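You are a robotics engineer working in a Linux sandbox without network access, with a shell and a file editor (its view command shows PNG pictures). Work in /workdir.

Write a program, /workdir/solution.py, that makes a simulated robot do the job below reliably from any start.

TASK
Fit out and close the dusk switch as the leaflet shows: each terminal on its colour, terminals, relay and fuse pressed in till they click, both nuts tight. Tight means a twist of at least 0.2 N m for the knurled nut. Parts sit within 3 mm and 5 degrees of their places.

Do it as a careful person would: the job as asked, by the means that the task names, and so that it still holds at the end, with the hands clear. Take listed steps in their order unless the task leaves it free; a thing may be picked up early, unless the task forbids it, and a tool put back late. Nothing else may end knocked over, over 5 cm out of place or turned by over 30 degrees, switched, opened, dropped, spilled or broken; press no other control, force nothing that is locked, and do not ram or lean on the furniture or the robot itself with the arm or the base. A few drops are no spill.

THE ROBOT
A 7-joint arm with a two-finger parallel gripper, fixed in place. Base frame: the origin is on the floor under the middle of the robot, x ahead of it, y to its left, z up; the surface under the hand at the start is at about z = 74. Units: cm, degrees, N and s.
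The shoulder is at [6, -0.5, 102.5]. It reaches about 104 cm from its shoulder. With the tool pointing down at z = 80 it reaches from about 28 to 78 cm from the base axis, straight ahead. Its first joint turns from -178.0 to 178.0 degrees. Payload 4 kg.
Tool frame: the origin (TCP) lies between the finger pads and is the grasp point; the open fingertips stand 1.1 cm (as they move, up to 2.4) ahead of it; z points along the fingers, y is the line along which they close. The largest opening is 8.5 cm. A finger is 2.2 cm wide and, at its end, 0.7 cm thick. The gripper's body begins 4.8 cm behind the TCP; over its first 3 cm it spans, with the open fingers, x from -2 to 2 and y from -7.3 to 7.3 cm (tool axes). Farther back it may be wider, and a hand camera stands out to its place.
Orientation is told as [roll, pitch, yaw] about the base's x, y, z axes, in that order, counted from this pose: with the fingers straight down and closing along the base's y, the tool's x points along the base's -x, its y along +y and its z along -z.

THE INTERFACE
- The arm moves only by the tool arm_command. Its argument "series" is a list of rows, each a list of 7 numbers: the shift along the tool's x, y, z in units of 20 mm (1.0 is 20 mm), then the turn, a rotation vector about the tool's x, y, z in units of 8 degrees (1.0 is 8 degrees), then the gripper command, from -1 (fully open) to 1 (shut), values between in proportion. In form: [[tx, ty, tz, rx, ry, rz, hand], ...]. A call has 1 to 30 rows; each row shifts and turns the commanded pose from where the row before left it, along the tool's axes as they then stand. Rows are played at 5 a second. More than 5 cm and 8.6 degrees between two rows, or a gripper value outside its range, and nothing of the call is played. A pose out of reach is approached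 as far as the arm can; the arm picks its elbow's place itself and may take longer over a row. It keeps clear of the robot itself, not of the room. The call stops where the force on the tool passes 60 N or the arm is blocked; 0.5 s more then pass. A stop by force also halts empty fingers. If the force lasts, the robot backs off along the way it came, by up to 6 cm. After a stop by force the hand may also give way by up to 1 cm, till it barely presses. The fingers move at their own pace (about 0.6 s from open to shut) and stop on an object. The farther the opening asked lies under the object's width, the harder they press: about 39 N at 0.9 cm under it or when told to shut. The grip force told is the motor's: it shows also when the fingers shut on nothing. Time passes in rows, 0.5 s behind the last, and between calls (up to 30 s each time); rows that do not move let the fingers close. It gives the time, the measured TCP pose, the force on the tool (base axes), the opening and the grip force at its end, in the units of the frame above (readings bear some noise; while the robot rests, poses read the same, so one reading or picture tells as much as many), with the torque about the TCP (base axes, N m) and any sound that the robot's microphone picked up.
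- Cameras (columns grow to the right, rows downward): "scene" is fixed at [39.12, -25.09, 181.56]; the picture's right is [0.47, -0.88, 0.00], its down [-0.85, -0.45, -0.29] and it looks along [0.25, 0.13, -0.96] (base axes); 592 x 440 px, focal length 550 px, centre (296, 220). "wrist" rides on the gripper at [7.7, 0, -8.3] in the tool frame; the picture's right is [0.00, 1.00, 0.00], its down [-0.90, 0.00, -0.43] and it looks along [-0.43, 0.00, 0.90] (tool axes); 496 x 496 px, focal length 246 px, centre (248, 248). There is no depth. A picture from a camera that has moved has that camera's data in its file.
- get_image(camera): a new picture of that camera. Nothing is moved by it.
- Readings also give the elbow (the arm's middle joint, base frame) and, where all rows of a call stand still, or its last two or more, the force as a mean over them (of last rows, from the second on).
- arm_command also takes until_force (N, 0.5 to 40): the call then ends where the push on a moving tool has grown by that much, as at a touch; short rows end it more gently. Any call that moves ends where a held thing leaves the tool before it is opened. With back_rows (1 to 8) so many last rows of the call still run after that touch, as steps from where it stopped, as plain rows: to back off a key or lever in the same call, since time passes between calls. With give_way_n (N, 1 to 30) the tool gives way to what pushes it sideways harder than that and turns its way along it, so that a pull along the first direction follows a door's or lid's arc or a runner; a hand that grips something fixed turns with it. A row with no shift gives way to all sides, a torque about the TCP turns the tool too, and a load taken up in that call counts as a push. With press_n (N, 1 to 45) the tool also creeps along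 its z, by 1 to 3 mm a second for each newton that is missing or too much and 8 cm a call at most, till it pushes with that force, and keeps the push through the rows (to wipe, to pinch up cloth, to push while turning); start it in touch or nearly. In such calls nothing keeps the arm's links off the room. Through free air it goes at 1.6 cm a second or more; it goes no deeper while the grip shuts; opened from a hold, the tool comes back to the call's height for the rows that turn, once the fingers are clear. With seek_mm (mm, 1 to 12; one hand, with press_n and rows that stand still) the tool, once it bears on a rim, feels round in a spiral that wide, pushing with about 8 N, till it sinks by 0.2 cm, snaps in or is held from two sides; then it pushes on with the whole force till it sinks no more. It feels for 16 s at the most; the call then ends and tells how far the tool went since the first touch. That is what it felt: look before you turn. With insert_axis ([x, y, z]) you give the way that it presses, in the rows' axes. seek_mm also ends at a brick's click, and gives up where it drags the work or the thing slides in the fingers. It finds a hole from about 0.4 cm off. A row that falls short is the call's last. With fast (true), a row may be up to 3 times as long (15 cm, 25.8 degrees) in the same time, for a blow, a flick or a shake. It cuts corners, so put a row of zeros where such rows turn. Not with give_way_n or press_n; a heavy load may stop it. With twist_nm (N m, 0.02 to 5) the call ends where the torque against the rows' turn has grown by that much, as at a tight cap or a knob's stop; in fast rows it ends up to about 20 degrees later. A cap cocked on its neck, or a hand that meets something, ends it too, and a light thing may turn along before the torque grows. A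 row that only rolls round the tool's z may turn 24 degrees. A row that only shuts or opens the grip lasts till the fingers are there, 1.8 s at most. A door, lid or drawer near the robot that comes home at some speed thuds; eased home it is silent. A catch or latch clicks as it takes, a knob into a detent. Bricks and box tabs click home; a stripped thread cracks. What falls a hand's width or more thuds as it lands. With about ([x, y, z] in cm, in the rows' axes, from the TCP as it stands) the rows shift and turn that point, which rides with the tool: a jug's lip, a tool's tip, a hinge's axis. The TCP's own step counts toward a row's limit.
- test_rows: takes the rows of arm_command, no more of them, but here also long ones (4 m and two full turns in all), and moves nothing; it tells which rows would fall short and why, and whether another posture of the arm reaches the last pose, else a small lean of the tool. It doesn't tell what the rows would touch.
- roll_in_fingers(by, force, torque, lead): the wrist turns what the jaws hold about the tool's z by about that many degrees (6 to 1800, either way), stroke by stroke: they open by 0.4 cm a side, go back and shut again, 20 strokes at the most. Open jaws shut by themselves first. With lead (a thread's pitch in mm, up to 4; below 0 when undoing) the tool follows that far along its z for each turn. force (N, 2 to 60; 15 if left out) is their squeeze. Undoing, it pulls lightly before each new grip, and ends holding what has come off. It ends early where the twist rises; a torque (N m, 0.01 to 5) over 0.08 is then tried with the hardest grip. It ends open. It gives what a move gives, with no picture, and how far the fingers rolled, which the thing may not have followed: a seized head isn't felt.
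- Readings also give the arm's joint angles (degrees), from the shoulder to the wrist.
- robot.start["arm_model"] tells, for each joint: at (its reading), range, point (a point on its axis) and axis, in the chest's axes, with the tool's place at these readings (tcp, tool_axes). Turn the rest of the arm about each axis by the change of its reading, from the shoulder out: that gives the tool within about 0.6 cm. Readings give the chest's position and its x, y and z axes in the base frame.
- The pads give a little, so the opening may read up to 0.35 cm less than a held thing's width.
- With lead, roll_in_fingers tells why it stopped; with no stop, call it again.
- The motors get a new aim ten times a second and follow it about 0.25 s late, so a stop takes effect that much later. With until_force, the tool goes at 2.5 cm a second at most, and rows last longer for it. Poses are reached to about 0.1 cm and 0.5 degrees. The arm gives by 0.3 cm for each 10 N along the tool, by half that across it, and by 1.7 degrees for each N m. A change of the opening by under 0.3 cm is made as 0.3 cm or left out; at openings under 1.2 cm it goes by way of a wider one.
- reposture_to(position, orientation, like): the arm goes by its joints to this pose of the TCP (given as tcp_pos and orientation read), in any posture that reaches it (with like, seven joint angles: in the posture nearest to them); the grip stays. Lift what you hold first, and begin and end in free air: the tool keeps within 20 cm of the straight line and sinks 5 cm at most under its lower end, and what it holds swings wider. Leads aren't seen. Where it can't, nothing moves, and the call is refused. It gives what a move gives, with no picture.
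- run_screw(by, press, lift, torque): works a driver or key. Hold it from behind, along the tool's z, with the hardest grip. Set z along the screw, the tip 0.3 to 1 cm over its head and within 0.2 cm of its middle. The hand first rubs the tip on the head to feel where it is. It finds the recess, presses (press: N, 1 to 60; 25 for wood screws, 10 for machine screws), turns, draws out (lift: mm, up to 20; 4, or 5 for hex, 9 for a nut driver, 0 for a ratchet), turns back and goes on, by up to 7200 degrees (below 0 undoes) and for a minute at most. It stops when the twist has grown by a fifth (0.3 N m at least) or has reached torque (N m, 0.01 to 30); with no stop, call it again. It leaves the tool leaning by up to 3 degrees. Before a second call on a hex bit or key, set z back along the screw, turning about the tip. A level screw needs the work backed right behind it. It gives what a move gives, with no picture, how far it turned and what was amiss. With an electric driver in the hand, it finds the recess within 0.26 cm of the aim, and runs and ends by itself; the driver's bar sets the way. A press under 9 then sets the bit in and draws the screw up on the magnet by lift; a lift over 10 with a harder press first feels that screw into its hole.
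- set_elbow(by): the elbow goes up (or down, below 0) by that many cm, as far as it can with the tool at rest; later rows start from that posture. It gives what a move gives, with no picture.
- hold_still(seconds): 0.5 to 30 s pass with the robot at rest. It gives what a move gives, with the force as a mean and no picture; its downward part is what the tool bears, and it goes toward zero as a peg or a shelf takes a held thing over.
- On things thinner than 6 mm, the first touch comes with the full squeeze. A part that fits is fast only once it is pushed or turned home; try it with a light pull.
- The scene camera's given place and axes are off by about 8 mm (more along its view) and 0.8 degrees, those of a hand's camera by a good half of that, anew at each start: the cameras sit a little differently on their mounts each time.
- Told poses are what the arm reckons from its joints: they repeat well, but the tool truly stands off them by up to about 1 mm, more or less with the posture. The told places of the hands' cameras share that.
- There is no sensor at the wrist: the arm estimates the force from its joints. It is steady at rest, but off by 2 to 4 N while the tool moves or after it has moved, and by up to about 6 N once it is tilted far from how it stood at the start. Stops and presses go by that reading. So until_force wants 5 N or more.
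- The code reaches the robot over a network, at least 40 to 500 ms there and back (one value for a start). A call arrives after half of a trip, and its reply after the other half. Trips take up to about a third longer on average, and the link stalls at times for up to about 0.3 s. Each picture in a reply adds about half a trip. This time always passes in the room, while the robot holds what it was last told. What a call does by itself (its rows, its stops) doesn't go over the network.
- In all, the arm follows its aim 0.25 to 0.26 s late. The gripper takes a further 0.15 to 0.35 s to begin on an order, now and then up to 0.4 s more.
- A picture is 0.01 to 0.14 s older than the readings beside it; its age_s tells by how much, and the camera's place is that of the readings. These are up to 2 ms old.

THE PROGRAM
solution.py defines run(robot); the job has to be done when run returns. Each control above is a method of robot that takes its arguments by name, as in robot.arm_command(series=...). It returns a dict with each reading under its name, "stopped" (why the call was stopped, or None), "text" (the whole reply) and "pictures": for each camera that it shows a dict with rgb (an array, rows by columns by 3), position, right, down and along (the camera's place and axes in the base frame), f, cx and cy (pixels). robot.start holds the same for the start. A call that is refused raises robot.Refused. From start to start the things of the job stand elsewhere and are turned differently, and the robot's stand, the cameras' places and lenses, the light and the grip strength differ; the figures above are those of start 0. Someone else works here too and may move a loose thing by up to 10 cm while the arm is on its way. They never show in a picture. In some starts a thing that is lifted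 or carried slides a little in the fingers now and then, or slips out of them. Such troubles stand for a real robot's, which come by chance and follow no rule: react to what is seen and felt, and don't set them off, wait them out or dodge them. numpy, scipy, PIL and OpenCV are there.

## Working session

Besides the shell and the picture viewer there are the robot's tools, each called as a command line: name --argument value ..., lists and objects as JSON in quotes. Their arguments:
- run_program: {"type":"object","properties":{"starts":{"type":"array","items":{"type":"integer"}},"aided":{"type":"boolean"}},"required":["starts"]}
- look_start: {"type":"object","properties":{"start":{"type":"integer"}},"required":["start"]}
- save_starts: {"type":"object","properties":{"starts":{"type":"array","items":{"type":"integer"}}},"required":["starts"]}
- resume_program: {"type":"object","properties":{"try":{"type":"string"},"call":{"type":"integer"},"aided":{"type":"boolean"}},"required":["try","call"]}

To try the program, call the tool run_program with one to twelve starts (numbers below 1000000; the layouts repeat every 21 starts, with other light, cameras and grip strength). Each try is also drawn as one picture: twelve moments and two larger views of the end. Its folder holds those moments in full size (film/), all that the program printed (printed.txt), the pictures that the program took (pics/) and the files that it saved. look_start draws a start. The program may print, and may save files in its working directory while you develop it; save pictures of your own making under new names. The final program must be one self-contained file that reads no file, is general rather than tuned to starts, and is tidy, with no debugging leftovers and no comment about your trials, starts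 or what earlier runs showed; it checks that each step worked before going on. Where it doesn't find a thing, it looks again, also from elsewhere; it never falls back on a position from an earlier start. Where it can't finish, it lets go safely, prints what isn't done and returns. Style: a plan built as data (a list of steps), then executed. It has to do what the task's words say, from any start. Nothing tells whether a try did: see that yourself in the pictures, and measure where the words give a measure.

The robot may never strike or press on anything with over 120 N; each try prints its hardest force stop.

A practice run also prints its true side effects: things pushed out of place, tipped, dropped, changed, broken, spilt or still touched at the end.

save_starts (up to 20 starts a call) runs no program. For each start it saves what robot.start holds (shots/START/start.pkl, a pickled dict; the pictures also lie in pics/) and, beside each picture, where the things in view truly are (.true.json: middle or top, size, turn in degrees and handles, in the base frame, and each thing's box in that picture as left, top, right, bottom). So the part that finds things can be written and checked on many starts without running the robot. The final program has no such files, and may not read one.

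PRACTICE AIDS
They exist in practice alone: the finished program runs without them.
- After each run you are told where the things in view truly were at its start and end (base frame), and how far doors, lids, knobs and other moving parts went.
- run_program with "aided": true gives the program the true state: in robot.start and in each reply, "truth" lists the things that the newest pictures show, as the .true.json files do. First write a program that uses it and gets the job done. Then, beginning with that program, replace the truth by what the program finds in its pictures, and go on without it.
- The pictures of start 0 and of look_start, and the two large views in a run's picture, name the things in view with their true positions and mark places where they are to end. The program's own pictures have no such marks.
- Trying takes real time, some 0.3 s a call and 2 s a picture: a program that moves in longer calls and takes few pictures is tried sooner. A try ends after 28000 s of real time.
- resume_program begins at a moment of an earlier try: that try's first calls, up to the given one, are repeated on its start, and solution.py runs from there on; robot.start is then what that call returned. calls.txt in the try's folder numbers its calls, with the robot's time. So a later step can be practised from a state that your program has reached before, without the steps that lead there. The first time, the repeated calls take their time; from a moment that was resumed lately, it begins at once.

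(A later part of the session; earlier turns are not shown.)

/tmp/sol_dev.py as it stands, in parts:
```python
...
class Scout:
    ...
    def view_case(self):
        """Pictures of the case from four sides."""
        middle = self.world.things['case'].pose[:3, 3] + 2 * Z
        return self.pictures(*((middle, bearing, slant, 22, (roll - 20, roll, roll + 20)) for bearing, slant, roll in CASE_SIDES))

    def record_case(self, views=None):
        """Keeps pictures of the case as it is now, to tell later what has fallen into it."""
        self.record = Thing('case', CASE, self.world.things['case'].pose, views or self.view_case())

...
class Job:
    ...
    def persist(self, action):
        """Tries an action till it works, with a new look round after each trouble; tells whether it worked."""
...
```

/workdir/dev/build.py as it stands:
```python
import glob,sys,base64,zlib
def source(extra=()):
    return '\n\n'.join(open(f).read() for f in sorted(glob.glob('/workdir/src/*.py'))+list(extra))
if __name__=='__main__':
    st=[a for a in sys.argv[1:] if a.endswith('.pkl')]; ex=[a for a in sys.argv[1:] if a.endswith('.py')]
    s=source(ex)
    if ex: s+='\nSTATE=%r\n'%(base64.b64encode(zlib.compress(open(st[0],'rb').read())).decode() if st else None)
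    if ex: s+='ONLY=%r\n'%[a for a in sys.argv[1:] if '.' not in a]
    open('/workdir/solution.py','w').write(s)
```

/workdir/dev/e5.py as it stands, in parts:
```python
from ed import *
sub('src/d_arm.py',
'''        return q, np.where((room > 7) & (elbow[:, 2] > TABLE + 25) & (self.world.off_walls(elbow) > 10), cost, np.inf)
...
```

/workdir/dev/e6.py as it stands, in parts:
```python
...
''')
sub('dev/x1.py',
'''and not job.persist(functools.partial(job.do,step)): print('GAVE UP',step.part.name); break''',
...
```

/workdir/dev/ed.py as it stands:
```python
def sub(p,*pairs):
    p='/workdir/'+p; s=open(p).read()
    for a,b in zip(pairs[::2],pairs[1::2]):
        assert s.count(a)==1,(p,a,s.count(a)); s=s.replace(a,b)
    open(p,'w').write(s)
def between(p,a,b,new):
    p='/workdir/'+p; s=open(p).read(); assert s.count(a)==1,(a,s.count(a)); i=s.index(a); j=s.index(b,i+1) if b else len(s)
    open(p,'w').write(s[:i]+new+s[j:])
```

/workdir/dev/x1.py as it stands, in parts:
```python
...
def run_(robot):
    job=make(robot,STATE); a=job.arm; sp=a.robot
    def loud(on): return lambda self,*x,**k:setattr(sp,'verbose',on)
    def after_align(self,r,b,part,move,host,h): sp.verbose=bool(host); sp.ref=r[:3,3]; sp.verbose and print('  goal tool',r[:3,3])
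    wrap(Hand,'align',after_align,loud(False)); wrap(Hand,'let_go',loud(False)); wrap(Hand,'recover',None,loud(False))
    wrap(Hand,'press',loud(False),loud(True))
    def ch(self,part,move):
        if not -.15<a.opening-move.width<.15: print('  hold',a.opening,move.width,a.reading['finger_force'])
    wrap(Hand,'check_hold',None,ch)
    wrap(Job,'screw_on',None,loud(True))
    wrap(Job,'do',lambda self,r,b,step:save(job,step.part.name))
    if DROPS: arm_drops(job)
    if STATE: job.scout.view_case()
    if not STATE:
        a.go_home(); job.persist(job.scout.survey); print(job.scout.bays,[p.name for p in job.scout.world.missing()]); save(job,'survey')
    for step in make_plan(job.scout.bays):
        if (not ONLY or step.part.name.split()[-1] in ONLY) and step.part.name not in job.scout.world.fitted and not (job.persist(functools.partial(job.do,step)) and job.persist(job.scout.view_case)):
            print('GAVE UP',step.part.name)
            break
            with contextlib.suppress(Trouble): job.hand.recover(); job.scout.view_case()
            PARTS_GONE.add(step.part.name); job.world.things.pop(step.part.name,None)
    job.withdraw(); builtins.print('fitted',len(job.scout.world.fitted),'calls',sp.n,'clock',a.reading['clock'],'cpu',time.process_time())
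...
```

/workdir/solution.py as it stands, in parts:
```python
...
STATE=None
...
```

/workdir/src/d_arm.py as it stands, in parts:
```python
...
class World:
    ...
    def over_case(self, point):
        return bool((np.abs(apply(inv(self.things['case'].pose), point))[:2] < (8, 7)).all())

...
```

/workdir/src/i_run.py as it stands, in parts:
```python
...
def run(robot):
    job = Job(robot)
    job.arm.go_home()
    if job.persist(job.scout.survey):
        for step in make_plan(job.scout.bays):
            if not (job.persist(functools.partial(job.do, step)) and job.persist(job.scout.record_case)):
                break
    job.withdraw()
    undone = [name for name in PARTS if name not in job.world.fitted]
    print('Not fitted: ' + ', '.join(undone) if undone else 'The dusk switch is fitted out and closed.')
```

```bash
cd /workdir; cat src/e_find.py
```

```text
# ----------------------------------------------------------------------------- finding things in pictures
GRID = 0.4
GRID_POINTS = np.stack(np.meshgrid(np.arange(24, 104, GRID), np.arange(-90, 56, GRID), [0.0], indexing='ij'), -1)[:, :, 0]
FACES = (np.eye(4), turn(X, 90), turn(Y, 90))
CUBE_TURNS = [pose(R) for R in Rotation.create_group('O').as_matrix()]
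COLLAR_HEIGHT = 3.6
RANDOM = np.random.default_rng(0)

# The searches for a part's pose: whether it lies level, whether edges count, and the merits that end the searching.
SEARCHES = ((True, False, 0.25, 1.05), (False, False, 0.25, 0.95), (True, False, 0.25, 0.95), (False, False, 0.5, 0.88),
            *[(False, True, 0.55, 0.85)] * 3)


def top_view(views, colour, height, blockers=()):
    """A map of one colour on a level plane, as the mean over the pictures; NaN where none shows the place."""
    points = GRID_POINTS + height * Z
    total, count = np.zeros((2, *points.shape[:2]))
    for view in views:
        pixels = view.pixels(points)
        steep = view.eye[2] - height > 0.5 * np.linalg.norm(points - view.eye, axis=2)
        seen = view.shows(pixels) & steep
        for thing in blockers:
            seen &= sample(shadow(view, thing.shape.corners, thing.pose), pixels, cv2.INTER_NEAREST) == 0
        total += sample(view.tint(colour), pixels) * seen
        count += seen
    return np.where(count > 0, total / np.maximum(count, 1), np.nan)


def shadow(view, corners, T):
    """The mask of a convex thing in a picture."""
    mask = np.zeros_like(view.free)
    points = apply(T, corners)
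    points = points[apply(inv(view.pose), points)[:, 2] > 1]
    if len(points):
        cv2.fillConvexPoly(mask, cv2.convexHull(np.round(8 * view.pixels(points)).astype(np.int32)), 1, shift=3)
    return mask


def peaks(field, apart, least):
    """Grid indices of the highest local maxima of a map."""
    found = np.argwhere((field == ndimage.maximum_filter(field, int(2 * apart / GRID) | 1)) & (field > least))
    kept = []
    for index in sorted(map(tuple, found), key=lambda index: -field[index]):
        if all(np.hypot(*np.subtract(index, other)) * GRID > apart for other in kept):
            kept.append(index)
    return kept


def find_rectangles(field, size, count=3):
    """Places and yaws at which a rectangle of that size stands out most from a map."""
    field = np.nan_to_num(field, nan=-0.3).astype(np.float32)
    reach = int((np.hypot(*size) / 2 + 2.5) / GRID)
    u, v = np.mgrid[-reach:reach + 1, -reach:reach + 1] * GRID
    yaws, scores = np.arange(0, 180, 4), []
    for c, s in zip(np.cos(np.radians(yaws)), np.sin(np.radians(yaws))):
        outside = np.maximum(np.abs(c * u + s * v) - size[0] / 2, np.abs(c * v - s * u) - size[1] / 2)
        inner, ring = outside < 0, (outside > 0) & (outside < 2)
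        kernel = (inner / inner.sum() - ring / ring.sum()).astype(np.float32)
        scores.append(cv2.filter2D(field, -1, kernel, borderType=cv2.BORDER_REPLICATE))
    best, which = np.max(scores, axis=0), np.argmax(scores, axis=0)
    return [(*GRID_POINTS[index][:2], yaws[which[index]]) for index in peaks(best, 3, 0.5)[:count]]


def best_fit(shape, guesses, views, freedom=FLAT, blockers=()):
    """The best borne out of the poses fitted from several guesses, and its support."""
    fits = [fit_edges(shape, T, views, freedom, (9, 7, 5, 4, 3, 2, 2, 1.5), blockers) for T in guesses]
    return max(((edge_support(shape, T, views, blockers), T) for T in fits), key=itemgetter(0), default=(0, None))


def shifted_guesses(shape, T, view):
    """The shifts of a large thing, by a few cm, at which its edges run best along those of a picture."""
    points, tangents = shape.seen_from(apply(inv(T), view.eye))
    points, ahead = apply(T, points[::2]), apply(T, (points + 0.1 * tangents)[::2])
    angles = 2 * np.arctan2(*(view.pixels(ahead) - view.pixels(points)).T[::-1])
    steps = np.arange(-4.4, 4.5, 0.2)
    shifts = np.array(list(itertools.product(steps, steps, range(-2, 3))))
    grain = sample(cv2.GaussianBlur(view.grain, (0, 0), 2), view.pixels(points + shifts[:, None]))
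    return [shift(shifts[k]) @ T for k in np.argsort(-grain[..., 0] @ np.cos(angles) - grain[..., 1] @ np.sin(angles))[:6]]


def fit_from_all_sides(shape, guesses, views, blockers, calibrate):
    """The pose of a large thing on the table near one of some guesses, fitted to each picture and then to all of them.

    With calibrate, the differences between the pictures' own fits give the camera's seat.
    """
    fits = max(([best_fit(shape, shifted_guesses(shape, guess, view), [view], (3, 3, 1, 0.02, 0.02, 0.5), blockers)
                 for view in views] for guess in guesses), key=lambda fits: sum(support for support, _ in fits))
    best = max(fits, key=itemgetter(0))[1]
    x, y = best[:2, 3]
    if calibrate:
        rows = np.concatenate([np.c_[X, Y, -view.pose[:3, :3]] for view in views])
        x, y, *offset = np.linalg.lstsq(rows, np.ravel([T[:3, 3] - TABLE * Z for _, T in fits]), rcond=None)[0]
        views[0].camera.seat = views[0].camera.seat @ shift(offset)
    return fit_edges(shape, flat_pose(x, y, TABLE, heading(best[:3, 0])), views, (3, 3, 0.05, 0, 0, 0.5),
                     (6, 4, 3, 2, 2, 1.5), blockers, calibrate=calibrate)


def find_leaflet(views):
    """How well the leaflet is borne out and its pose, by its pale sheet, which faces the robot and leans back."""
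    across, up = (g.ravel() for g in np.meshgrid(np.linspace(-23.5, 23.5, 29), np.linspace(-3.6, 21, 12)))
    inside = (np.abs(across) < 21) & (up > 0)
    weights = np.where(inside, 1 / inside.sum(), -1 / (~inside).sum())
    places = np.array(list(itertools.product(np.arange(60, 102, 1.5), np.arange(-60, 30, 1.5), [TABLE + 0.1])))
    guesses = []
    for yaw in range(-110, -69, 5):
        stance = turn(Z, yaw) @ turn(X, -30)
        spots = places[:, None] + apply(stance, np.outer(across, X) + np.outer(up, Z))
        scores = sum(sample(view.tint('pale'), view.pixels(spots)) @ weights for view in views) / len(views)
        guesses.append((scores.max(), shift(places[scores.argmax()]) @ stance))
    return best_fit(LEAFLET, [T for _, T in sorted(guesses, key=itemgetter(0))[-3:]], views, (3, 3, 1, 0.03, 0.03, 0.5))


def find_blobs(views, colour, world, levels, blockers):
    """Spots at some levels over the table where a small thing of that colour may lie, the likeliest first."""
    heights, fields = TABLE + np.array(levels), []
    for height in heights:
        seen = top_view(views, colour, height, blockers)
        here = ndimage.gaussian_filter(np.nan_to_num(seen, nan=-1), 0.45 / GRID)
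        around = ndimage.gaussian_filter(np.nan_to_num(seen, nan=0), 3 / GRID)
        fields.append((here - 2 * np.maximum(around + 0.6, 0)) - 9 * ~world.at_work(GRID_POINTS))
    return [GRID_POINTS[index] + heights[np.argmax(fields, axis=0)[index]] * Z
            for index in peaks(np.max(fields, axis=0), 1.6, -0.7)]


def coverage(kind, rotations, places, views, colour):
    """For many poses: the body's area in the pictures that has the colour, less the area that hasn't."""
    points, normals = kind.skin
    points = np.einsum('nij,mj->nmi', rotations, points) + places[:, None]
    total = 0
    for view in views:
        facing = np.maximum(unit(view.eye - places[0]) @ rotations @ normals.T, 0)
        total = total + (sample(view.tint(colour), view.pixels(points)) * facing).sum(1)
    return total / len(views)


def alignment(kind, rotations, places, views, blur):
    """For many poses: how well the body's edges in sight run along edges of the blurred pictures."""
    ends = outline(kind.body)
    local = np.concatenate([ends[:, 0] + k * (ends[:, 1] - ends[:, 0]) for k in (0.2, 0.5, 0.8)])
    faces = np.sign(local) * (np.abs(local) > kind.body[3:6] - 0.001)
    points, ahead = (np.einsum('nij,mj->nmi', rotations, p) + places[:, None] for p in (local, np.tile(ends[:, 1], (3, 1))))
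    total = 0
    for view in views:
        seen = ((unit(view.eye - places[0]) @ rotations)[:, None] * faces > 0).any(2)
        pixels = view.pixels(points)
        angles = 2 * np.arctan2(*(view.pixels(ahead) - pixels).T[::-1]).T
        grain = sample(cv2.GaussianBlur(view.grain, (0, 0), blur), pixels)
        total = total + (seen * (grain[..., 0] * np.cos(angles) + grain[..., 1] * np.sin(angles))).mean(1)
    return total / len(views)


def evolve(rotations, places, merits, spreads, give):
    """The best of many poses after rounds in which the better ones are kept and varied by less and less."""
    count = len(places) // 25
    for spread in spreads:
        best = np.argsort(-merits(rotations, places, spread))[:count]
        parents = np.r_[best, RANDOM.choice(best, 9 * count)]
        noise = RANDOM.normal(size=(len(parents), 6)) * spread * give * (np.arange(len(parents)) >= count)[:, None]
        rotations = Rotation.from_rotvec(noise[:, 3:]).as_matrix() @ rotations[parents]
        places = places[parents] + noise[:, :3]
    return pose(rotations[0], places[0])


def rough_pose(kind, spot, views, colour, face, leaning, by_edges):
    """A random search for the pose, on a face or leaning, in which the body covers most of its colour.

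    With by_edges the search is wider and also goes by the body's edges, for places where the colour is unclear.
    """
    def merits(rotations, places, spread):
        edges = 30 * alignment(kind, rotations, places, views, 1.2 + 9 * spread) if by_edges else 0
        return coverage(kind, rotations, places, views, colour) + edges

    count = 1500 if by_edges else 600
    rotations = Rotation.from_rotvec(RANDOM.normal(size=(count, 3)) * (0.4, 0.4, 0) * leaning).as_matrix()
    rotations = rotations @ spin(Z, RANDOM.uniform(0, 2 * np.pi, count)) @ face[:3, :3]
    places = spot + RANDOM.normal(size=(count, 3)) * (0.4, 0.4, 0.6) * (1.5 if by_edges else 1)
    return evolve(rotations, places, merits, (0.3, 0.22, 0.16, 0.11, 0.08, 0), (1, 1, 1, leaning, leaning, 1))


def rough_lid(collar, views):
    """A random search for the way the lid leans, with its collar near a spot."""
    def merits(rotations, collars, spread):
        return alignment(LID_KIND, rotations, collars - COLLAR_HEIGHT * rotations[:, :, 2], views, 1.2 + 18 * spread)

    rotations = Rotation.from_rotvec(RANDOM.normal(size=(3000, 3)) * (0.6, 0.6, 0)).as_matrix()
    rotations = rotations @ spin(Z, RANDOM.uniform(0, np.pi, 3000))
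    collars = collar + RANDOM.normal(size=(3000, 3)) * (0.4, 0.4, 0.8)
    return evolve(rotations, collars, merits, (0.2, 0.14, 0.1, 0.07, 0.05, 0), (3, 3, 3, 1, 1, 1)) @ shift(-COLLAR_HEIGHT * Z)


def fit_lid(collars, views):
    """How well the lid is borne out and its pose, with its collar at one of some spots; it may lie askew."""
    freedom, collar = (2, 2, 2, 0.3, 0.3, 0.5), shift(COLLAR_HEIGHT * Z)
    guesses = [flat_pose(x, y, TABLE + height, yaw) for x, y, _ in collars for height in (1.5, 4.7) for yaw in range(0, 180, 20)]
    best = best_fit(LID, guesses + [rough_lid(spot, views) for spot in collars], views, freedom)
    for _ in range(60):
        if 0 < best[0] < 0.6:
            guess = nudge(best[1] @ collar, RANDOM.normal(size=6) * (0.5, 0.5, 1, 0.2, 0.2, 0.3)) @ inv(collar)
            best = max(best, best_fit(LID, [guess], views, freedom), key=itemgetter(0))
    return best


def colour_support(kind, T, views, colour):
    """How well the body's outline parts the colour from its surroundings (-1 to 1)."""
    corners, scores = outline(kind.body)[:, 0], []
    for view in views:
        inside = shadow(view, corners, T) & view.free
        ring = shadow(view, corners * (1 + 0.4 / kind.body[3:6]), T) & view.free & ~inside
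        if inside.sum() > 20 and ring.sum() > 20:
            scores.append((view.tint(colour)[inside > 0].mean() - view.tint(colour)[ring > 0].mean()) / 2)
    return np.mean(scores) if scores else -1


def areas_in_sight(kind, T, views, blockers):
    """For each picture and each point of the body's skin, how much area is to be seen there."""
    points, normals = apply(T, kind.skin[0]), kind.skin[1] @ T[:3, :3].T
    return np.array([np.maximum(normals @ unit(view.eye - T[:3, 3]), 0) * in_sight(view, points, blockers) for view in views])


def skin_support(kind, T, views, colour, blockers):
    """How much of the colour the pictures show on that part of the body which nothing hides (-1 to 1)."""
    tints = [sample(view.tint(colour), view.pixels(apply(T, kind.skin[0]))[None])[0] for view in views]
    areas = areas_in_sight(kind, T, views, blockers)
    return np.vdot(tints, areas) / max(areas.sum(), 1)


def arrow_contrast(T, views):
    """How clearly the pictures that show a relay's top show the pale arrow where it should be (about 1 if they do)."""
    arrow = apply(T, [(x, y, RELAY.high[2]) for x, y in ((0, 0.2), (0, 0.4), (0, 0.6), (-0.25, 0.2), (0.25, 0.2))])
    beside = apply(T, [(x, 0.62, RELAY.high[2]) for x in (-0.75, -0.6, -0.45, 0.45, 0.6, 0.75)])
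    contrasts = [np.subtract(*(np.log(sample(view.rgb, view.pixels(points)[None])[0, :, 0] + 10).mean() for points in (arrow, beside)))
                 for view in views if T[:3, 2] @ unit(view.eye - T[:3, 3]) > 0.55]
    return np.mean(contrasts) if contrasts else 0


def ways_round(kind, T):
    """T and the other poses, each once, in which the part's body is turned by right angles from it."""
    poses = [T]
    for cube in CUBE_TURNS:
        if not any(kind.same(T @ cube, other, 1, 20) for other in poses):
            poses.append(T @ cube)
    return poses


def laid_level(kind, T, world):
    """The pose nearest to T in which the part rests squarely on the table, a board or something in the case."""
    T = turn_onto(T, Z)
    if world.over_case(T[:3, 3]):
        return T
    return shift(0, 0, world.ground(T[:3, 3]) - apply(T, kind.shape.corners)[:, 2].min()) @ T


def refit(kind, colour, guess, views, world, ignore=(), freedom=FREE):
    """How well the pictures bear out a part near a guessed pose (about 1 when right), and its fitted pose."""
    blockers = [thing for thing in world.others(*ignore) if thing.name not in ('leaflet', 'closing board')
                and np.linalg.norm(thing.pose[:3, 3] - guess[:3, 3]) < thing.shape.radius + 10]
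    T = fit_edges(kind.shape, guess, views, freedom, (5, 4, 3, 2, 1.5), blockers)
    floating = abs(world.clearance(kind.shape, T, ignore))
    if world.over_case(T[:3, 3]):
        coloured = min(0.35, 0.25 + 0.5 * skin_support(kind, T, views, colour, blockers))
    else:
        coloured = 0.6 * colour_support(kind, T, views, colour)
    shown = (areas_in_sight(kind, T, views, blockers).sum(1) / (areas_in_sight(kind, T, views, ()).sum(1) + 0.1)).max()
    doubt = 0.3 * np.clip(floating - 0.2, 0, 1) + max(0.5 - shown, 0)
    return 0.8 * edge_support(kind.shape, T, views, blockers) + coloured - doubt, T


def prefer_level(kind, colour, found, views, world, ignore=()):
    """A found merit and pose, or those of the level pose next to it if the pictures bear that out as well."""
    merit, T = found
    if gap(T, turn_onto(T, Z))[1] < 30:
        level = max((refit(kind, colour, guess, views, world, ignore, LEVEL) for guess in
                     (turn_onto(T, Z), laid_level(kind, T, world))), key=itemgetter(0))
        if level[0] > merit - 0.04:
            return level
    return found


def best_way_round(kind, colour, T, views, world, ignore=()):
    """T, unless the pictures clearly speak for the part lying another way round."""
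    given, *others = (refit(kind, colour, guess, views, world, ignore) for guess in ways_round(kind, T))
    other = max(others, key=itemgetter(0))
    if other[0] > given[0] + 0.06:
        T = prefer_level(kind, colour, other, views, world, ignore)[1]
    if kind is RELAY_KIND and arrow_contrast(T @ turn(Z, 180), views) > arrow_contrast(T, views) + 0.4:
        T = T @ turn(Z, 180)
    return T


def locate(kind, colour, spot, views, world, ignore=()):
    """Like refit for a part in any pose near a spot; also tells the lead over the best other way round."""
    fits = []

    def fit(guess, level):
        fits.append(refit(kind, colour, laid_level(kind, guess, world) if level else guess, views, world, ignore))
        return fits[-1]

    for level, by_edges, hopeless, sure in SEARCHES:
        _, rough = max((fit(rough_pose(kind, spot, views, colour, face, not level, by_edges), level) for face in FACES),
                       key=itemgetter(0))
        guesses = ways_round(kind, rough)
        cover = coverage(kind, np.array(guesses)[:, :3, :3], np.array(guesses)[:, :3, 3], views, colour)
        for T in itertools.compress(guesses, cover >= cover.max() - 0.5 * abs(cover.max())):
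            fit(T, level)
        for _ in range(8):
            merit, T = max(fits, key=itemgetter(0))
            if 0.45 < merit < 0.9:
                fit(nudge(T, RANDOM.normal(size=6) * (0.25, 0.25, 0.15, 0.1, 0.1, 0.2)), level)
        merit, T = max(fits, key=itemgetter(0))
        if not hopeless < merit < sure:
            break
    lead = merit - max([m for m, other in fits if not kind.same(T, other, 1, 30)], default=0)
    return *prefer_level(kind, colour, (merit, T), views, world, ignore), lead
```

```bash
cd /workdir/dev; cat > e7.py <<'EOF'
from ed import *
sub('src/d_arm.py','[:2] < (8, 7)).all())','[:2] < (8.8, 7.1)).all())')
sub('dev/x1.py','if STATE: job.scout.view_case()','if STATE: job.scout.record_case()','job.persist(job.scout.view_case)','job.persist(job.scout.record_case)')
EOF
python3 e7.py; cd ..; grep -n "view_case\|record_case" dev/x1.py; cat dev/xdrop.py; cat src/g_plan.py
```

```text
17:    if STATE: job.scout.record_case()
21:        if (not ONLY or step.part.name.split()[-1] in ONLY) and step.part.name not in job.scout.world.fitted and not (job.persist(functools.partial(job.do,step)) and job.persist(job.scout.record_case)):
24:            with contextlib.suppress(Trouble): job.hand.recover(); job.scout.view_case()
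DROPS=True; ATTEMPTS=9; MOST_BUMPS=6
def arm_drops(job):
    a=job.arm; sp=a.robot; rng=np.random.default_rng(int(abs(sp.start['tcp_pos'][0])*1000)+1); seen=set()
    miss=World.missing; World.missing=lambda self:[p for p in miss(self) if p.name not in PARTS_GONE]
    fetch=Planner.fetch; dragged=set()
    def f(self,part,T):
        if part.name not in dragged and part.name=='fuse' and self.world.over_case(T[:3,3]): dragged.add(part.name); return None
        return fetch(self,part,T)
    Planner.fetch=f
    def before(self,part,move,host):
        if move.final and part.name not in seen:
            seen.add(part.name)
            if rng.random()<{'lid':.8,'fuse':.8,'first nut':.6,'second nut':.6,'black terminal':.6}.get(part.name,.2):
                self.carry(move,part.kind.entry+0.4)
                a.line(shift(*rng.normal(size=2)*(1.2 if part.name=='fuse' else 2.0),1)@a.tool); a.grip(a.opening+1.5); a.rest(5); a.load=None; a.rise(6)
                print('DROP',part.name); raise Trouble('DROP '+part.name)
                refs=job.world.things['case'].views; now=[]
                for r in refs: a.travel(r.tool); now.append(a.picture())
                word=part.name.split()[-1]; known=[t.pose[:3,3] for t in job.world.others() if t.name in PARTS and t.name.endswith(word)]
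                c=[x for x in sp.truth or [] if word in x['name'] and all(np.linalg.norm(k-x['centre'])>.7 for k in known)]
                x=min(c,key=lambda x:np.linalg.norm(job.world.middle-x['centre']),default=None); close=[]
                if x:
                    print(f"DROP {part.name} incase",apply(inv(job.world.things['case'].pose),x['centre']),'tilt',x['tilt'])
                    close=list(itertools.islice(job.scout.close_ups(np.array(x['centre']),17 if word!='lid' else 28),4))
                else: print('DROP',part.name,'unseen')
                dump(job.scout,'drop',part=part.name,refs=[vd(v) for v in refs],now=[vd(v) for v in now],close=[vd(v) for v in close],true=x,start={k:v for k,v in job.first.items() if k not in('pictures','truth','text')})
                raise Trouble('DROP '+part.name)
    wrap(Hand,'insert',None,before)
# ----------------------------------------------------------------------------- choosing grasps
# Play on each side of the open fingers and room around the hand, the most generous first.
MARGINS = ((0.6, 0.4), (0.45, 0.25), (0.3, 0.12), (0.2, 0.08))
TIGHTEST = (0.12, 0.04)
MISS = 0.15
STEEPEST = 66
EASY = 2.5


@dataclass
class Move:
    """Takes a part by a grasp (the tool's pose in its frame) to a goal, with the openings before and after.

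    A final move ends in the part's seat. A pinch holds the part anyhow, and only serves to fetch it.
    """
    grasp: np.ndarray
    width: float
    opening: float
    release: float
    goal: np.ndarray
    final: bool = False
    pinch: bool = False


def way_up(tool):
    """The steepest way up that stays between the fingers."""
    return unit(Z - tool[2, 1] * tool[:3, 1])


def hover_over(tool):
    """The pose from which the hand comes to a grasp, with the part in the camera's sight."""
    return shift(3 * way_up(tool)) @ tool @ shift(0, 0, -2.5)


def pinches(kind, T):
    """Tool poses that close on a part from any side, and their widths; the squarest and deepest first."""
    middle, found = apply(T, kind.body[:3]), []
    points = apply(T, kind.shape.probes) - middle
    rolls = [sign * angle for angle in (5, 10, 16, 24, 33, 43) for sign in (-1, 1)]
    for yaw, roll, pitch in itertools.product(range(0, 360, 10), (0, *rolls), (0, -20, 20, -40, 40)):
        aim = turn(Z, yaw) @ DOWN @ turn(X, roll) @ turn(Y, pitch)
        local, askew = points @ aim[:3, :3], np.arccos(min(1, np.abs(aim[:3, 1] @ T[:3, :3]).max()))
        for side, reach in itertools.product((0, -0.6, 0.6, -1.2, 1.2), (np.inf, 0.7, 0.45)):
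            near = np.abs(local[:, 0] - side) < 1.3
            near &= local[:, 2] < local[near, 2].min() + reach
            width = np.ptp(local[near, 1])
            across, along = local[near & (np.abs(local[:, 0] - side) < 1.0), 1:].T
            if not len(across) or not max(0.7, width - 0.2) < np.ptp(across) < WIDE_OPEN - 1.2:
                continue
            first_touch = max(along[across < across.min() + 0.3].min(), along[across > across.max() - 0.3].min())
            for overlap in (1.2, 0.8, 0.55, 0.3):
                if first_touch + overlap < local[near, 2].min() + reach - 0.1:
                    tool = aim @ shift(side, (across.min() + across.max()) / 2, first_touch + overlap - fingertip(width))
                    cost = 3 * askew - 0.6 * overlap + abs(pitch) / 100 + 0.4 * abs(side) + 0.5 * (reach < np.inf)
                    found.append((cost, shift(middle) @ tool, width))
    _, tools, widths = zip(*sorted(found, key=itemgetter(0)))
    return np.array(tools), np.array(widths)


def touch_at_random(kind, T, direction, opening):
    """A tool pose in which a fingertip, coming from above or from a side, just misses a part's body; or None."""
    points = apply(T, np.r_[kind.skin[0], outline(kind.body)[:, 0]])
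    bearing, yaw = RANDOM.uniform(0, 360, 2)
    aim = turn(Z, bearing) @ turn(Y, 30 * RANDOM.uniform() ** 2) @ turn(Z, yaw) @ DOWN
    start = np.r_[T[:2, 3] + RANDOM.uniform(-1.2, 1.2, 2), points[:, 2].max() - RANDOM.uniform(0.3, 1.2)]
    tool = shift(start - 4 * direction) @ aim @ shift(0, -opening / 2 - 0.3, -fingertip(opening))
    for _ in range(8):
        away = hand_shape(opening).distance(apply(inv(tool), points)).min() - MISS
        tool = shift(away * direction) @ tool
    return tool if abs(away) < 0.03 else None


class Planner:
    """Finds the next move that brings a part nearer to its seat: to it, onto its feet, or to a better place."""

    def __init__(self, arm):
        self.kinematics, self.world = arm.kinematics, arm.world
        self.failed_grips, self.used_spots = [], []
        self.known_fits, self.spots = {}, []

    def next_move(self, part, seats):
        """The roomiest move or, for a part just put down, the one that gets it farthest; None if it can't be gripped."""
        T = self.world.things[part.name].pose
        T = shift(0, 0, max(0, TABLE - apply(T, part.kind.shape.corners)[:, 2].min())) @ T
        self.prepare(part, T)
        stands = self.stands(part)
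        at_seat = next((margin for margin in MARGINS
                        if any(self.transfer(part, seat, [seat], margin, margin, final=True) for seat in seats[:2])), None)
        if not at_seat:
            raise Trouble(f"the hand has no room at the {part.name}'s place")

        def seating(margin, start):
            return self.transfer(part, start, seats, margin, at_seat, final=True)

        def standing(margin, start):
            return self.transfer(part, start, stands, margin, margin, functools.partial(seating, margin))

        def bedding(margin, start, ahead=True):
            onward = functools.partial(standing, margin) if ahead else None
            moves = (self.transfer(part, start, beds, margin, margin, onward) for beds in self.beds(part, start))
            return next(filter(None, moves), None)

        ways = seating, standing, bedding
        options = list(itertools.product(MARGINS[:-1], ways))
        if self.used_spots and np.linalg.norm(self.used_spots[-1] - T[:3, 3]) < 1.5:
            options.sort(key=lambda option: ways.index(option[1]))
        move = next(filter(None, (way(margin, T) for margin, way in options)), None)
        return move or bedding(MARGINS[1], T, ahead=False) or self.fetch(part, T)

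    def regrip(self, part, seats):
        """A move that takes hold of a part which already sticks in its seat."""
        T = self.world.things[part.name].pose
        self.prepare(part, T)
        self.failed_grips.clear()
        seat = min(seats, key=lambda seat: gap(T, seat)[1])
        for margin in MARGINS:
            if move := self.transfer(part, T, [seat], margin, margin, final=True):
                return move
        raise Trouble(f"the hand has no room at the {part.name}'s place")

    def prepare(self, part, T):
        """Forgets what was worked out for an earlier state of the table, and chooses free spots, off the table's edge."""
        places = np.array([(x, self.world.middle[1] + y, TABLE) for x in range(33, 60, 3) for y in range(-39, 40, 3)])
        clear = np.min([thing.shape.distance(apply(inv(thing.pose), places + Z)) for thing in self.world.others(part.name)], 0)
        merit = (np.minimum(clear - part.kind.shape.high[:2].max(), 8) - 0.03 * np.linalg.norm(places - T[:3, 3], axis=1)
                 - 0.2 * np.abs(np.linalg.norm(places[:, :2], axis=1) - 48) - 0.4 * np.maximum(39 - places[:, 0], 0)
                 - 2 * sum(np.linalg.norm(places - spot, axis=1) < 6 for spot in self.used_spots[:-1]))
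        self.known_fits, self.spots = {}, []
        for spot in places[np.argsort(-merit)]:
            if len(self.spots) < 4 and all(np.linalg.norm(spot - other) > 9 for other in self.spots):
                self.spots.append(spot)

    def effort(self, tool):
        return self.kinematics.effort(shift(3 * Z) @ hover_over(tool), tool)

    def put_down(self, part, goals, grasp, width):
        """The goal at which the hand can most easily let go of a part held by that grasp, or None."""
        ranked = sorted((self.effort(goal @ grasp) + (lean(goal @ grasp @ DOWN) / 45) ** 2 + k / 100, k) for k, goal in enumerate(goals))
        return next((goals[k] for cost, k in ranked if cost < 2 * EASY and self.hand_fits(part, goals[k] @ grasp, width, MARGINS[2])), None)

    def tips_are_free(self, part, tools, openings):
        """A quick first test of many tool poses: whether the ends of the fingers are outside of everything."""
        local = np.array([np.c_[np.full(len(tools), x), side * (openings / 2 + y), fingertip(openings)]
                          for x in (-1.1, 0, 1.1) for y in (0, 0.72) for side in (-1, 1)])
        free = np.ones(len(tools), bool)
        for points in np.einsum('nij,knj->kni', tools[:, :3, :3], local) + tools[:, :3, 3]:
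            free &= points[:, 2] > TABLE
            for thing in self.world.others(part.name):
                free[free] = thing.shape.distance(apply(inv(thing.pose), points[free])) > 0
        return free

    def fetch(self, part, T):
        """A move that pinches a part which can't be grasped squarely, and puts it down at a free spot as it lies."""
        if len(self.failed_grips) > 2:
            return None
        goals = self.rests(part, pose(T[:3, :3]), range(0, 360, 30))
        tools, widths = pinches(part.kind, T)
        for margins in (MARGINS[1::2], [TIGHTEST]):
            free = self.tips_are_free(part, tools, widths + 2 * margins[-1][0])
            for (tool, width), margin in itertools.product(zip(tools[free], widths[free]), margins):
                if self.can_grip(part, tool, width, margin):
                    goal = self.put_down(part, goals, inv(T) @ tool, width)
                    if goal is not None:
                        return Move(inv(T) @ tool, width, width + 2 * margin[0], width + 0.6, goal, pinch=True)
        return None

    def ways_to_room(self, part):
        """Level shifts of a part, the most promising first: those after which more pinches are free.

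        Ways on which it has to ride up or tip count less, as it may stick and take the case along; for that
        event, ways that would bring the case back to where it stood count more.
        """
        T, ranked = self.world.things[part.name].pose, []
        tools, widths = (every[::8] for every in pinches(part.kind, T))
        homeward = self.world.middle - self.world.things['case'].pose[:3, 3]
        for length, bearing in itertools.product((0.7, 1.3, 2), range(0, 360, 15)):
            way = apply(turn(Z, bearing), length * X)
            for rise in (0, length / 2, length):
                if all(self.world.clearance(part.kind.shape, shift(k * way + (0.2 + k * rise) * Z) @ T, [part.name]) > -0.05
                       for k in (0.25, 0.5, 1)):
                    freed = self.tips_are_free(part, shift(way + rise * Z) @ tools, widths + 0.6).sum()
                    ranked.append((np.log(1 + freed) - 2 * rise + 0.3 * way @ homeward + 0.6 * RANDOM.normal(), way))
                    break
        return [way for _, way in sorted(ranked, key=itemgetter(0), reverse=True)]

    def stroke(self, part):
        """An opening and two tool poses between which a fingertip pushes or drags a part to where it has more room."""
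        T = self.world.things[part.name].pose
        self.failed_grips.clear()
        for way in self.ways_to_room(part):
            for direction, _, opening in itertools.product((unit(way), -Z), range(100), (0.0, 3.0, 5.5, 8.0)):
                tool = touch_at_random(part.kind, T, direction, opening)
                if tool is not None:
                    start, stride = shift(2 * MISS * direction * Z) @ tool, way + MISS * direction * (1, 1, 0)
                    if all(self.can_grip(part, shift(k * stride) @ start, opening, (0, 0.08)) for k in (0, 1, 0.5)):
                        return opening, start, shift(stride) @ start
        raise Trouble(f'there is no way to grip the {part.name}')

    def aside(self, part, T, grasp, width):
        """A move that puts a held part down on whichever side suits the hand, or lets it go just over the table."""
        self.prepare(part, T)
        goals = [] if part.kind is FUSE_KIND else self.stands(part)
        goals += [*itertools.chain(*self.beds(part, T)), *self.rests(part, pose(T[:3, :3]), range(0, 360, 45))]
        for height in (0, 0.4, 1, 2.5):
            goal = self.put_down(part, [shift(height * Z) @ goal for goal in goals], grasp, width)
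            if goal is not None:
                return Move(grasp, width, width + 0.6, width + 0.6, goal, pinch=True)
        raise Trouble(f'there is no place to put the {part.name} down')

    def rests(self, part, stance, yaws):
        """Poses in which the part rests on the free spots, turned by yaws from the robot's line of sight."""
        height = -apply(stance, part.kind.shape.corners)[:, 2].min()
        poses = [shift(spot + height * Z) @ turn(Z, heading(spot) + yaw) @ stance for spot in self.spots for yaw in yaws]
        return [T for T in poses if self.world.clearance(part.kind.shape, shift(Z) @ T, [part.name]) > 0.9]

    def stands(self, part):
        """Poses in which the part stands upright; the fuse does so only in the board's slot."""
        if part.kind is FUSE_KIND:
            board = self.world.things.get('electrics board')
            return [board.pose @ FUSE_POCKET @ twin for twin in part.kind.twins] if board else []
        return self.rests(part, np.eye(4), range(0, 360, 30))

    def beds(self, part, T):
        """For each side that the part can lie on, its present one first: poses with its top to the left or right."""
        for side in sorted(part.kind.sides, key=lambda side: -T[2, :3] @ side):
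            top = unit(Z - side[2] * side)
            yield self.rests(part, pose(np.array([top, np.cross(side, top), side])), (100, -100, 125, -125, 75, -75))

    def candidates(self, part, start, goal, final):
        """Indices of the grasps that keep the hand over the table at both poses, the most promising first."""
        grasps = part.kind.grasps
        cost = -grasps.firmness
        for T, steepest in ((start, STEEPEST), (goal, 1 if final else STEEPEST)):
            rows = T[2] @ grasps.tools
            leans = np.degrees(np.arccos(np.clip(-rows[:, 2], -1, 1)))
            floor = max(apply(T, part.kind.shape.corners)[:, 2].min(), TABLE)
            allowed = leans < steepest
            for width in np.unique(grasps.widths):
                these = allowed & (grasps.widths == width)
                allowed[these] = (rows[these, :3] @ hand_shape(round(width, 1)).corners.T).min(1) + rows[these, 3] > floor + 0.13
            cost = np.where(allowed, cost + 0.25 * (leans / 60) ** 2, np.inf)
        return np.argsort(cost)[:np.isfinite(cost).sum()]

    def hand_fits(self, part, tool, width, margin):
        """Whether the hand, shut on the part and open, has room at a pose and on its way there."""
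        key = (tool.tobytes(), margin)
        if key not in self.known_fits:
            play, room = margin
            raised, hover = shift(room * way_up(tool)) @ tool, hover_over(tool)
            places = [(raised, room), (tool, min(room, 0.08))] + [(shift(k * (hover - raised)[:3, 3]) @ raised, room) for k in (0.3, 0.6, 1)]
            self.known_fits[key] = all(self.world.clearance(hand_shape(round(opening, 1)), T, [part.name], least) >= least
                                       for T, least in places for opening in (width + 2 * play, width))
        return self.known_fits[key]

    def can_grip(self, part, tool, width, margin):
        return (not any(np.less(gap(tool, failed), (1, 12)).all() for failed in self.failed_grips)
                and self.hand_fits(part, tool, width, margin) and self.effort(tool) < EASY)

    def transfer(self, part, start, goals, margin, goal_margin, onward=None, final=False):
        """The best move from a pose to one of some goals that all have the same side up, or None."""
        grasps = part.kind.grasps
        efforts, prospects = {}, {}

        def effort(k, tool):
            key = (k, *np.round(tool[:3, :3], 2).ravel())
            if key not in efforts:
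                efforts[key] = self.effort(tool)
            return efforts[key]

        def has_prospects(k):
            if k not in prospects:
                prospects[k] = onward is None or onward(goals[k]) is not None
            return prospects[k]

        for index in self.candidates(part, start, goals[0], final)[:2500] if goals else ():
            grasp, width = grasps.tools[index], grasps.widths[index]
            if effort(None, start @ grasp) > EASY or not self.can_grip(part, start @ grasp, width, margin):
                continue
            ranked = sorted((effort(k, goal @ grasp) + gap(start, goal)[1] / 500 + k / 100, k) for k, goal in enumerate(goals))
            for k in (k for cost, k in ranked if cost < EASY + 0.5 and prospects.get(k, True)):
                if self.hand_fits(part, goals[k] @ grasp, width, goal_margin) and has_prospects(k):
                    return Move(grasp, width, width + 2 * margin[0], width + 2 * goal_margin[0], goals[k], final)
        return None
```

```bash
cd /workdir; cat src/c_vision.py
```

```text
# ----------------------------------------------------------------------------- pictures and edge fitting
FLAT = (3, 3, 0, 0, 0, 0.5)
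LEVEL = (1, 1, 0.3, 0, 0, 0.5)
FREE = (1, 1, 1, 0.5, 0.5, 0.5)

# Conditions on log(red / green), log(green / blue) and log(brightness) that all have to be positive.
TINTS = {
    'red': lambda a, b, v: [(a - 0.6 * b - 0.25) / 0.1],
    'yellow': lambda a, b, v: [np.maximum((b - 0.54) / 0.1, np.minimum((v - 0.62) / 0.1, 0.3)), (b - 1.2 * a + 0.1) / 0.1],
    'green': lambda a, b, v: [(-a - 0.04) / 0.06, (b + 0.02) / 0.06],
    'blue': lambda a, b, v: [(-b - 0.1) / 0.05, (-a - 0.04) / 0.06],
    'black': lambda a, b, v: [(0.16 - a - b - 0.05 * np.minimum(v + 1, 0)) / 0.07, (0.1 - v) / 0.3,
                              (a + 0.17) / 0.06, (b + 0.17) / 0.06],
    'pale': lambda a, b, v: [(0.18 - a - b) / 0.08, (v + 0.3) / 0.3, (a + b + 0.25) / 0.08],
    'board': lambda a, b, v: [(b - 0.215) / 0.05, (v + 0.4) / 0.3],
}


@dataclass
class Thing:
    name: str
    shape: Shape
    pose: np.ndarray
    views: tuple = ()


class Camera:
    """What is learnt about the hand camera: its true seat against the told one, and its colour cast."""

    def __init__(self):
        self.seat = np.eye(4)
        self.grey = np.full(3, 128.0)

    def balance(self, views, table_points, blockers=()):
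        """Takes the colour of a neutral grey from the wood of the table."""
        wood = [sample(view.rgb, view.pixels(table_points)[None])[0, in_sight(view, table_points, blockers)] for view in views]
        self.grey = np.median(np.concatenate(wood), axis=0) * (0.82, 0.94, 1.13)


class View:
    """One picture of the hand camera."""

    def __init__(self, picture, camera, tool, opening):
        axes = np.array([picture['right'], picture['down'], picture['along']], float).T
        self.told = pose(Rotation.from_matrix(axes).as_matrix(), picture['position'])
        self.camera, self.tool = camera, tool
        self.f, self.centre = picture['f'], np.array([picture['cx'], picture['cy']]) - 0.5
        self.rgb = cv2.GaussianBlur(picture['rgb'].astype(np.float32), (0, 0), 0.6)
        self.tints, self.novelty = {}, 1
        self.free = np.zeros(self.rgb.shape[:2], np.uint8)
        self.free[3:int(self.centre[1] + 0.34 * self.f), 3:-3] = 1
        between = int(min(opening / 2, 1.5) * self.f / 13)
        self.free[3:int(self.centre[1] + 0.62 * self.f), int(self.centre[0]) - between:int(self.centre[0]) + between + 2] = 1
        for solid in finger_solids(opening):
            grown = solid + [0, 0, 0, 0.1, 0.1, 0.1, 0]
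            corners = self.pixels(apply(tool, outline(grown).reshape(-1, 3)))
            cv2.fillConvexPoly(self.free, cv2.convexHull(np.round(corners).astype(np.int32)), 0)

    @property
    def pose(self):
        return self.told @ self.camera.seat

    @property
    def eye(self):
        return self.pose[:3, 3]

    def pixels(self, points):
        P = apply(inv(self.pose), points)
        return P[..., :2] / np.maximum(P[..., 2:], 0.1) * self.f + self.centre

    def shows(self, pixels):
        u, v = np.moveaxis(np.clip(np.round(pixels), 0, np.array(self.free.shape[::-1]) - 1).astype(int), -1, 0)
        return self.free[v, u] > 0

    def tint(self, colour):
        """How surely each pixel has that colour, from -1 to 1; 0 where the hand hides it."""
        key = (colour, *self.camera.grey)
        if key not in self.tints:
            r, g, b = np.moveaxis(np.log(self.rgb / self.camera.grey + 0.04), 2, 0)
            sure = np.clip(np.min(TINTS[colour](r - g, g - b, g), axis=0), -1, 1)
            self.tints[key] = (np.minimum(sure, self.novelty) * self.free).astype(np.float32)
        return self.tints[key]

    def grain(self):
        """The direction of the edge at each pixel, as cosine and sine of twice its angle; faint edges count less."""
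        grey = np.log(self.rgb + 10).mean(2)
        du, dv = cv2.Sobel(grey, -1, 1, 0) / 8, cv2.Sobel(grey, -1, 0, 1) / 8
        slope = np.hypot(du, dv) + 1e-6
        return np.dstack([dv * dv - du * du, -2 * du * dv]) * (np.minimum(slope / 0.05, 1) * self.free / slope ** 2)[..., None]

    def discount(self, earlier, then, now):
        """Leaves a colour only to what has changed in the case since a like picture; then and now are its poses."""
        square = rectangle(0, 0, 12, 12, 2.5)[:, 0]
        warp = cv2.getPerspectiveTransform(*np.float32([earlier.pixels(apply(then, square)), self.pixels(apply(now, square))]))
        before, free = (cv2.warpPerspective(image, warp, self.free.shape[::-1]) for image in (earlier.rgb, earlier.free))
        before, after, near = np.log(before + 6), np.log(self.rgb + 6), np.ones((2, 2))
        change = np.maximum(after - cv2.dilate(before, near), cv2.erode(before, near) - after).max(2)
        self.tints, self.novelty = {}, np.clip((change - 0.18) / 0.08, -1, 1) * free

    def find_edges(self, pixels, normals, reach):
        """Offset along each normal to the most likely colour edge, and that edge's contrast."""
        steps = np.arange(-reach - 1, reach + 1.01, 0.5)
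        lines = pixels[:, None] + steps[None, :, None] * normals[:, None]
        across = normals[:, None, ::-1] * [-1, 1]
        profile = sum(sample(self.rgb, lines + k * across, cv2.INTER_CUBIC) for k in (-1, 0, 1)) / 3
        slope = np.linalg.norm(profile[:, 2:] - profile[:, :-2], axis=2)
        before, here, after = slope[:, :-2], slope[:, 1:-1], slope[:, 2:]
        merit = here * (here >= after) * (here > before) * np.exp(-1.5 * (steps[2:-2] / reach) ** 2)
        at = np.arange(len(merit)), merit.argmax(1)
        fine = 0.25 * (before[at] - after[at]) / np.minimum(before[at] - 2 * here[at] + after[at], -1e-6)
        return steps[2:-2][at[1]] + np.clip(fine, -0.5, 0.5), here[at] * (merit[at] > 0)


def sample(image, pixels, method=cv2.INTER_LINEAR):
    """Image values at pixels given as an array of rows by columns by 2."""
    return cv2.remap(image, pixels.astype(np.float32), None, method, borderMode=cv2.BORDER_REPLICATE)


def in_sight(view, points, blockers):
    seen = view.shows(view.pixels(points))
    for thing in blockers:
        back = inv(thing.pose)
        seen[seen] = ~thing.shape.hides(apply(back, view.eye), apply(back, points[seen]))
    return seen


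def match_edges(shape, T, view, reach, blockers):
    """The shape's edge points in sight, their normals in the picture, offsets to picture edges and contrasts."""
    points, tangents = shape.seen_from(apply(inv(T), view.eye))
    points, tangents = apply(T, points), tangents @ T[:3, :3].T
    pixels = view.pixels(points)
    along = view.pixels(points + 0.1 * tangents) - pixels
    length = np.linalg.norm(along, axis=1)
    keep = in_sight(view, points, blockers) & (length * np.linalg.norm(points - view.eye, axis=1) > 0.03 * view.f)
    if not keep.any():
        return np.zeros((0, 3)), np.zeros((0, 2)), np.zeros(0), np.zeros(0)
    normals = along[keep, ::-1] * [-1, 1] / length[keep, None]
    return points[keep], normals, *view.find_edges(pixels[keep], normals, reach)


def edge_support(shape, T, views, blockers=()):
    """The share of the shape's edges in sight that the pictures bear out (0 to 1)."""
    matches = [match_edges(shape, T, view, 2, blockers) for view in views]
    offsets, contrasts = (np.concatenate([m[k] for m in matches]) for k in (2, 3))
    return float((np.exp(-offsets ** 2) * np.clip((contrasts - 2) / 6, 0, 1)).sum() / max(len(offsets), 30))


def edges_traced(shape, T, view):
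    """How much of the picture's edges the shape accounts for, each counted once (in pixels of a broad line)."""
    points, normals, offsets, contrasts = match_edges(shape, T, view, 2, ())
    traced = np.zeros(view.free.shape, np.float32)
    u, v = np.round(view.pixels(points) + offsets[:, None] * normals).astype(int).T
    np.maximum.at(traced, (v, u), np.exp(-offsets ** 2) * np.clip((contrasts - 2) / 6, 0, 1))
    return float(cv2.dilate(traced, np.ones((5, 5))).sum())


def fit_edges(shape, T, views, freedom, reaches=(4, 3, 2, 2, 1.5), blockers=(), axes=np.eye(3), calibrate=False):
    """Moves the pose till the shape's edges lie on those of the pictures.

    freedom is the expected error of the pose along and about the given axes (cm, radians); with calibrate the
    camera's seat is fitted as well.
    """
    basis = np.kron(np.eye(2), axes) * freedom
    seat_basis = np.diag([1, 1, 1, 0.02, 0.02, 0.02]) * calibrate
    total = np.zeros(12)
    for reach in reaches:
        rows, offsets, weights = [], [], []
        for view in views:
            points, normals, offset, contrast = match_edges(shape, T, view, reach, blockers)
            local = apply(inv(view.pose), points)
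            pull = np.c_[normals, -(normals * local[:, :2]).sum(1) / local[:, 2]] * view.f / local[:, 2:]
            outer = pull @ view.pose[:3, :3].T
            rows.append(np.c_[np.c_[outer, np.cross(points - T[:3, 3], outer)] @ basis,
                              -np.c_[pull, np.cross(local, pull)] @ seat_basis])
            offsets.append(offset)
            weights.append(np.clip((contrast - 3) / 25, 0, 1))
        J, offsets, weights = map(np.concatenate, (rows, offsets, weights))
        step = np.zeros(12)
        for scale in (reach, reach / 2, reach / 4, reach / 4):
            w = weights / (1 + ((offsets - J @ step) / scale) ** 2) / reach
            step = np.linalg.solve((J.T * w) @ J + np.eye(12), (J.T * w) @ offsets - total)
        total += step
        T = nudge(T, basis @ step[:6])
        if calibrate:
            views[0].camera.seat = views[0].camera.seat @ nudge(np.eye(4), seat_basis @ step[6:])
    return T
```

```bash
cd /workdir; python3 dev/build.py dev/trace.py dev/x1.py; python3 -c "import ast;ast.parse(open('solution.py').read())"; python3 -c "import solution" ; rm -f log.txt
```

```text
(no output)
```

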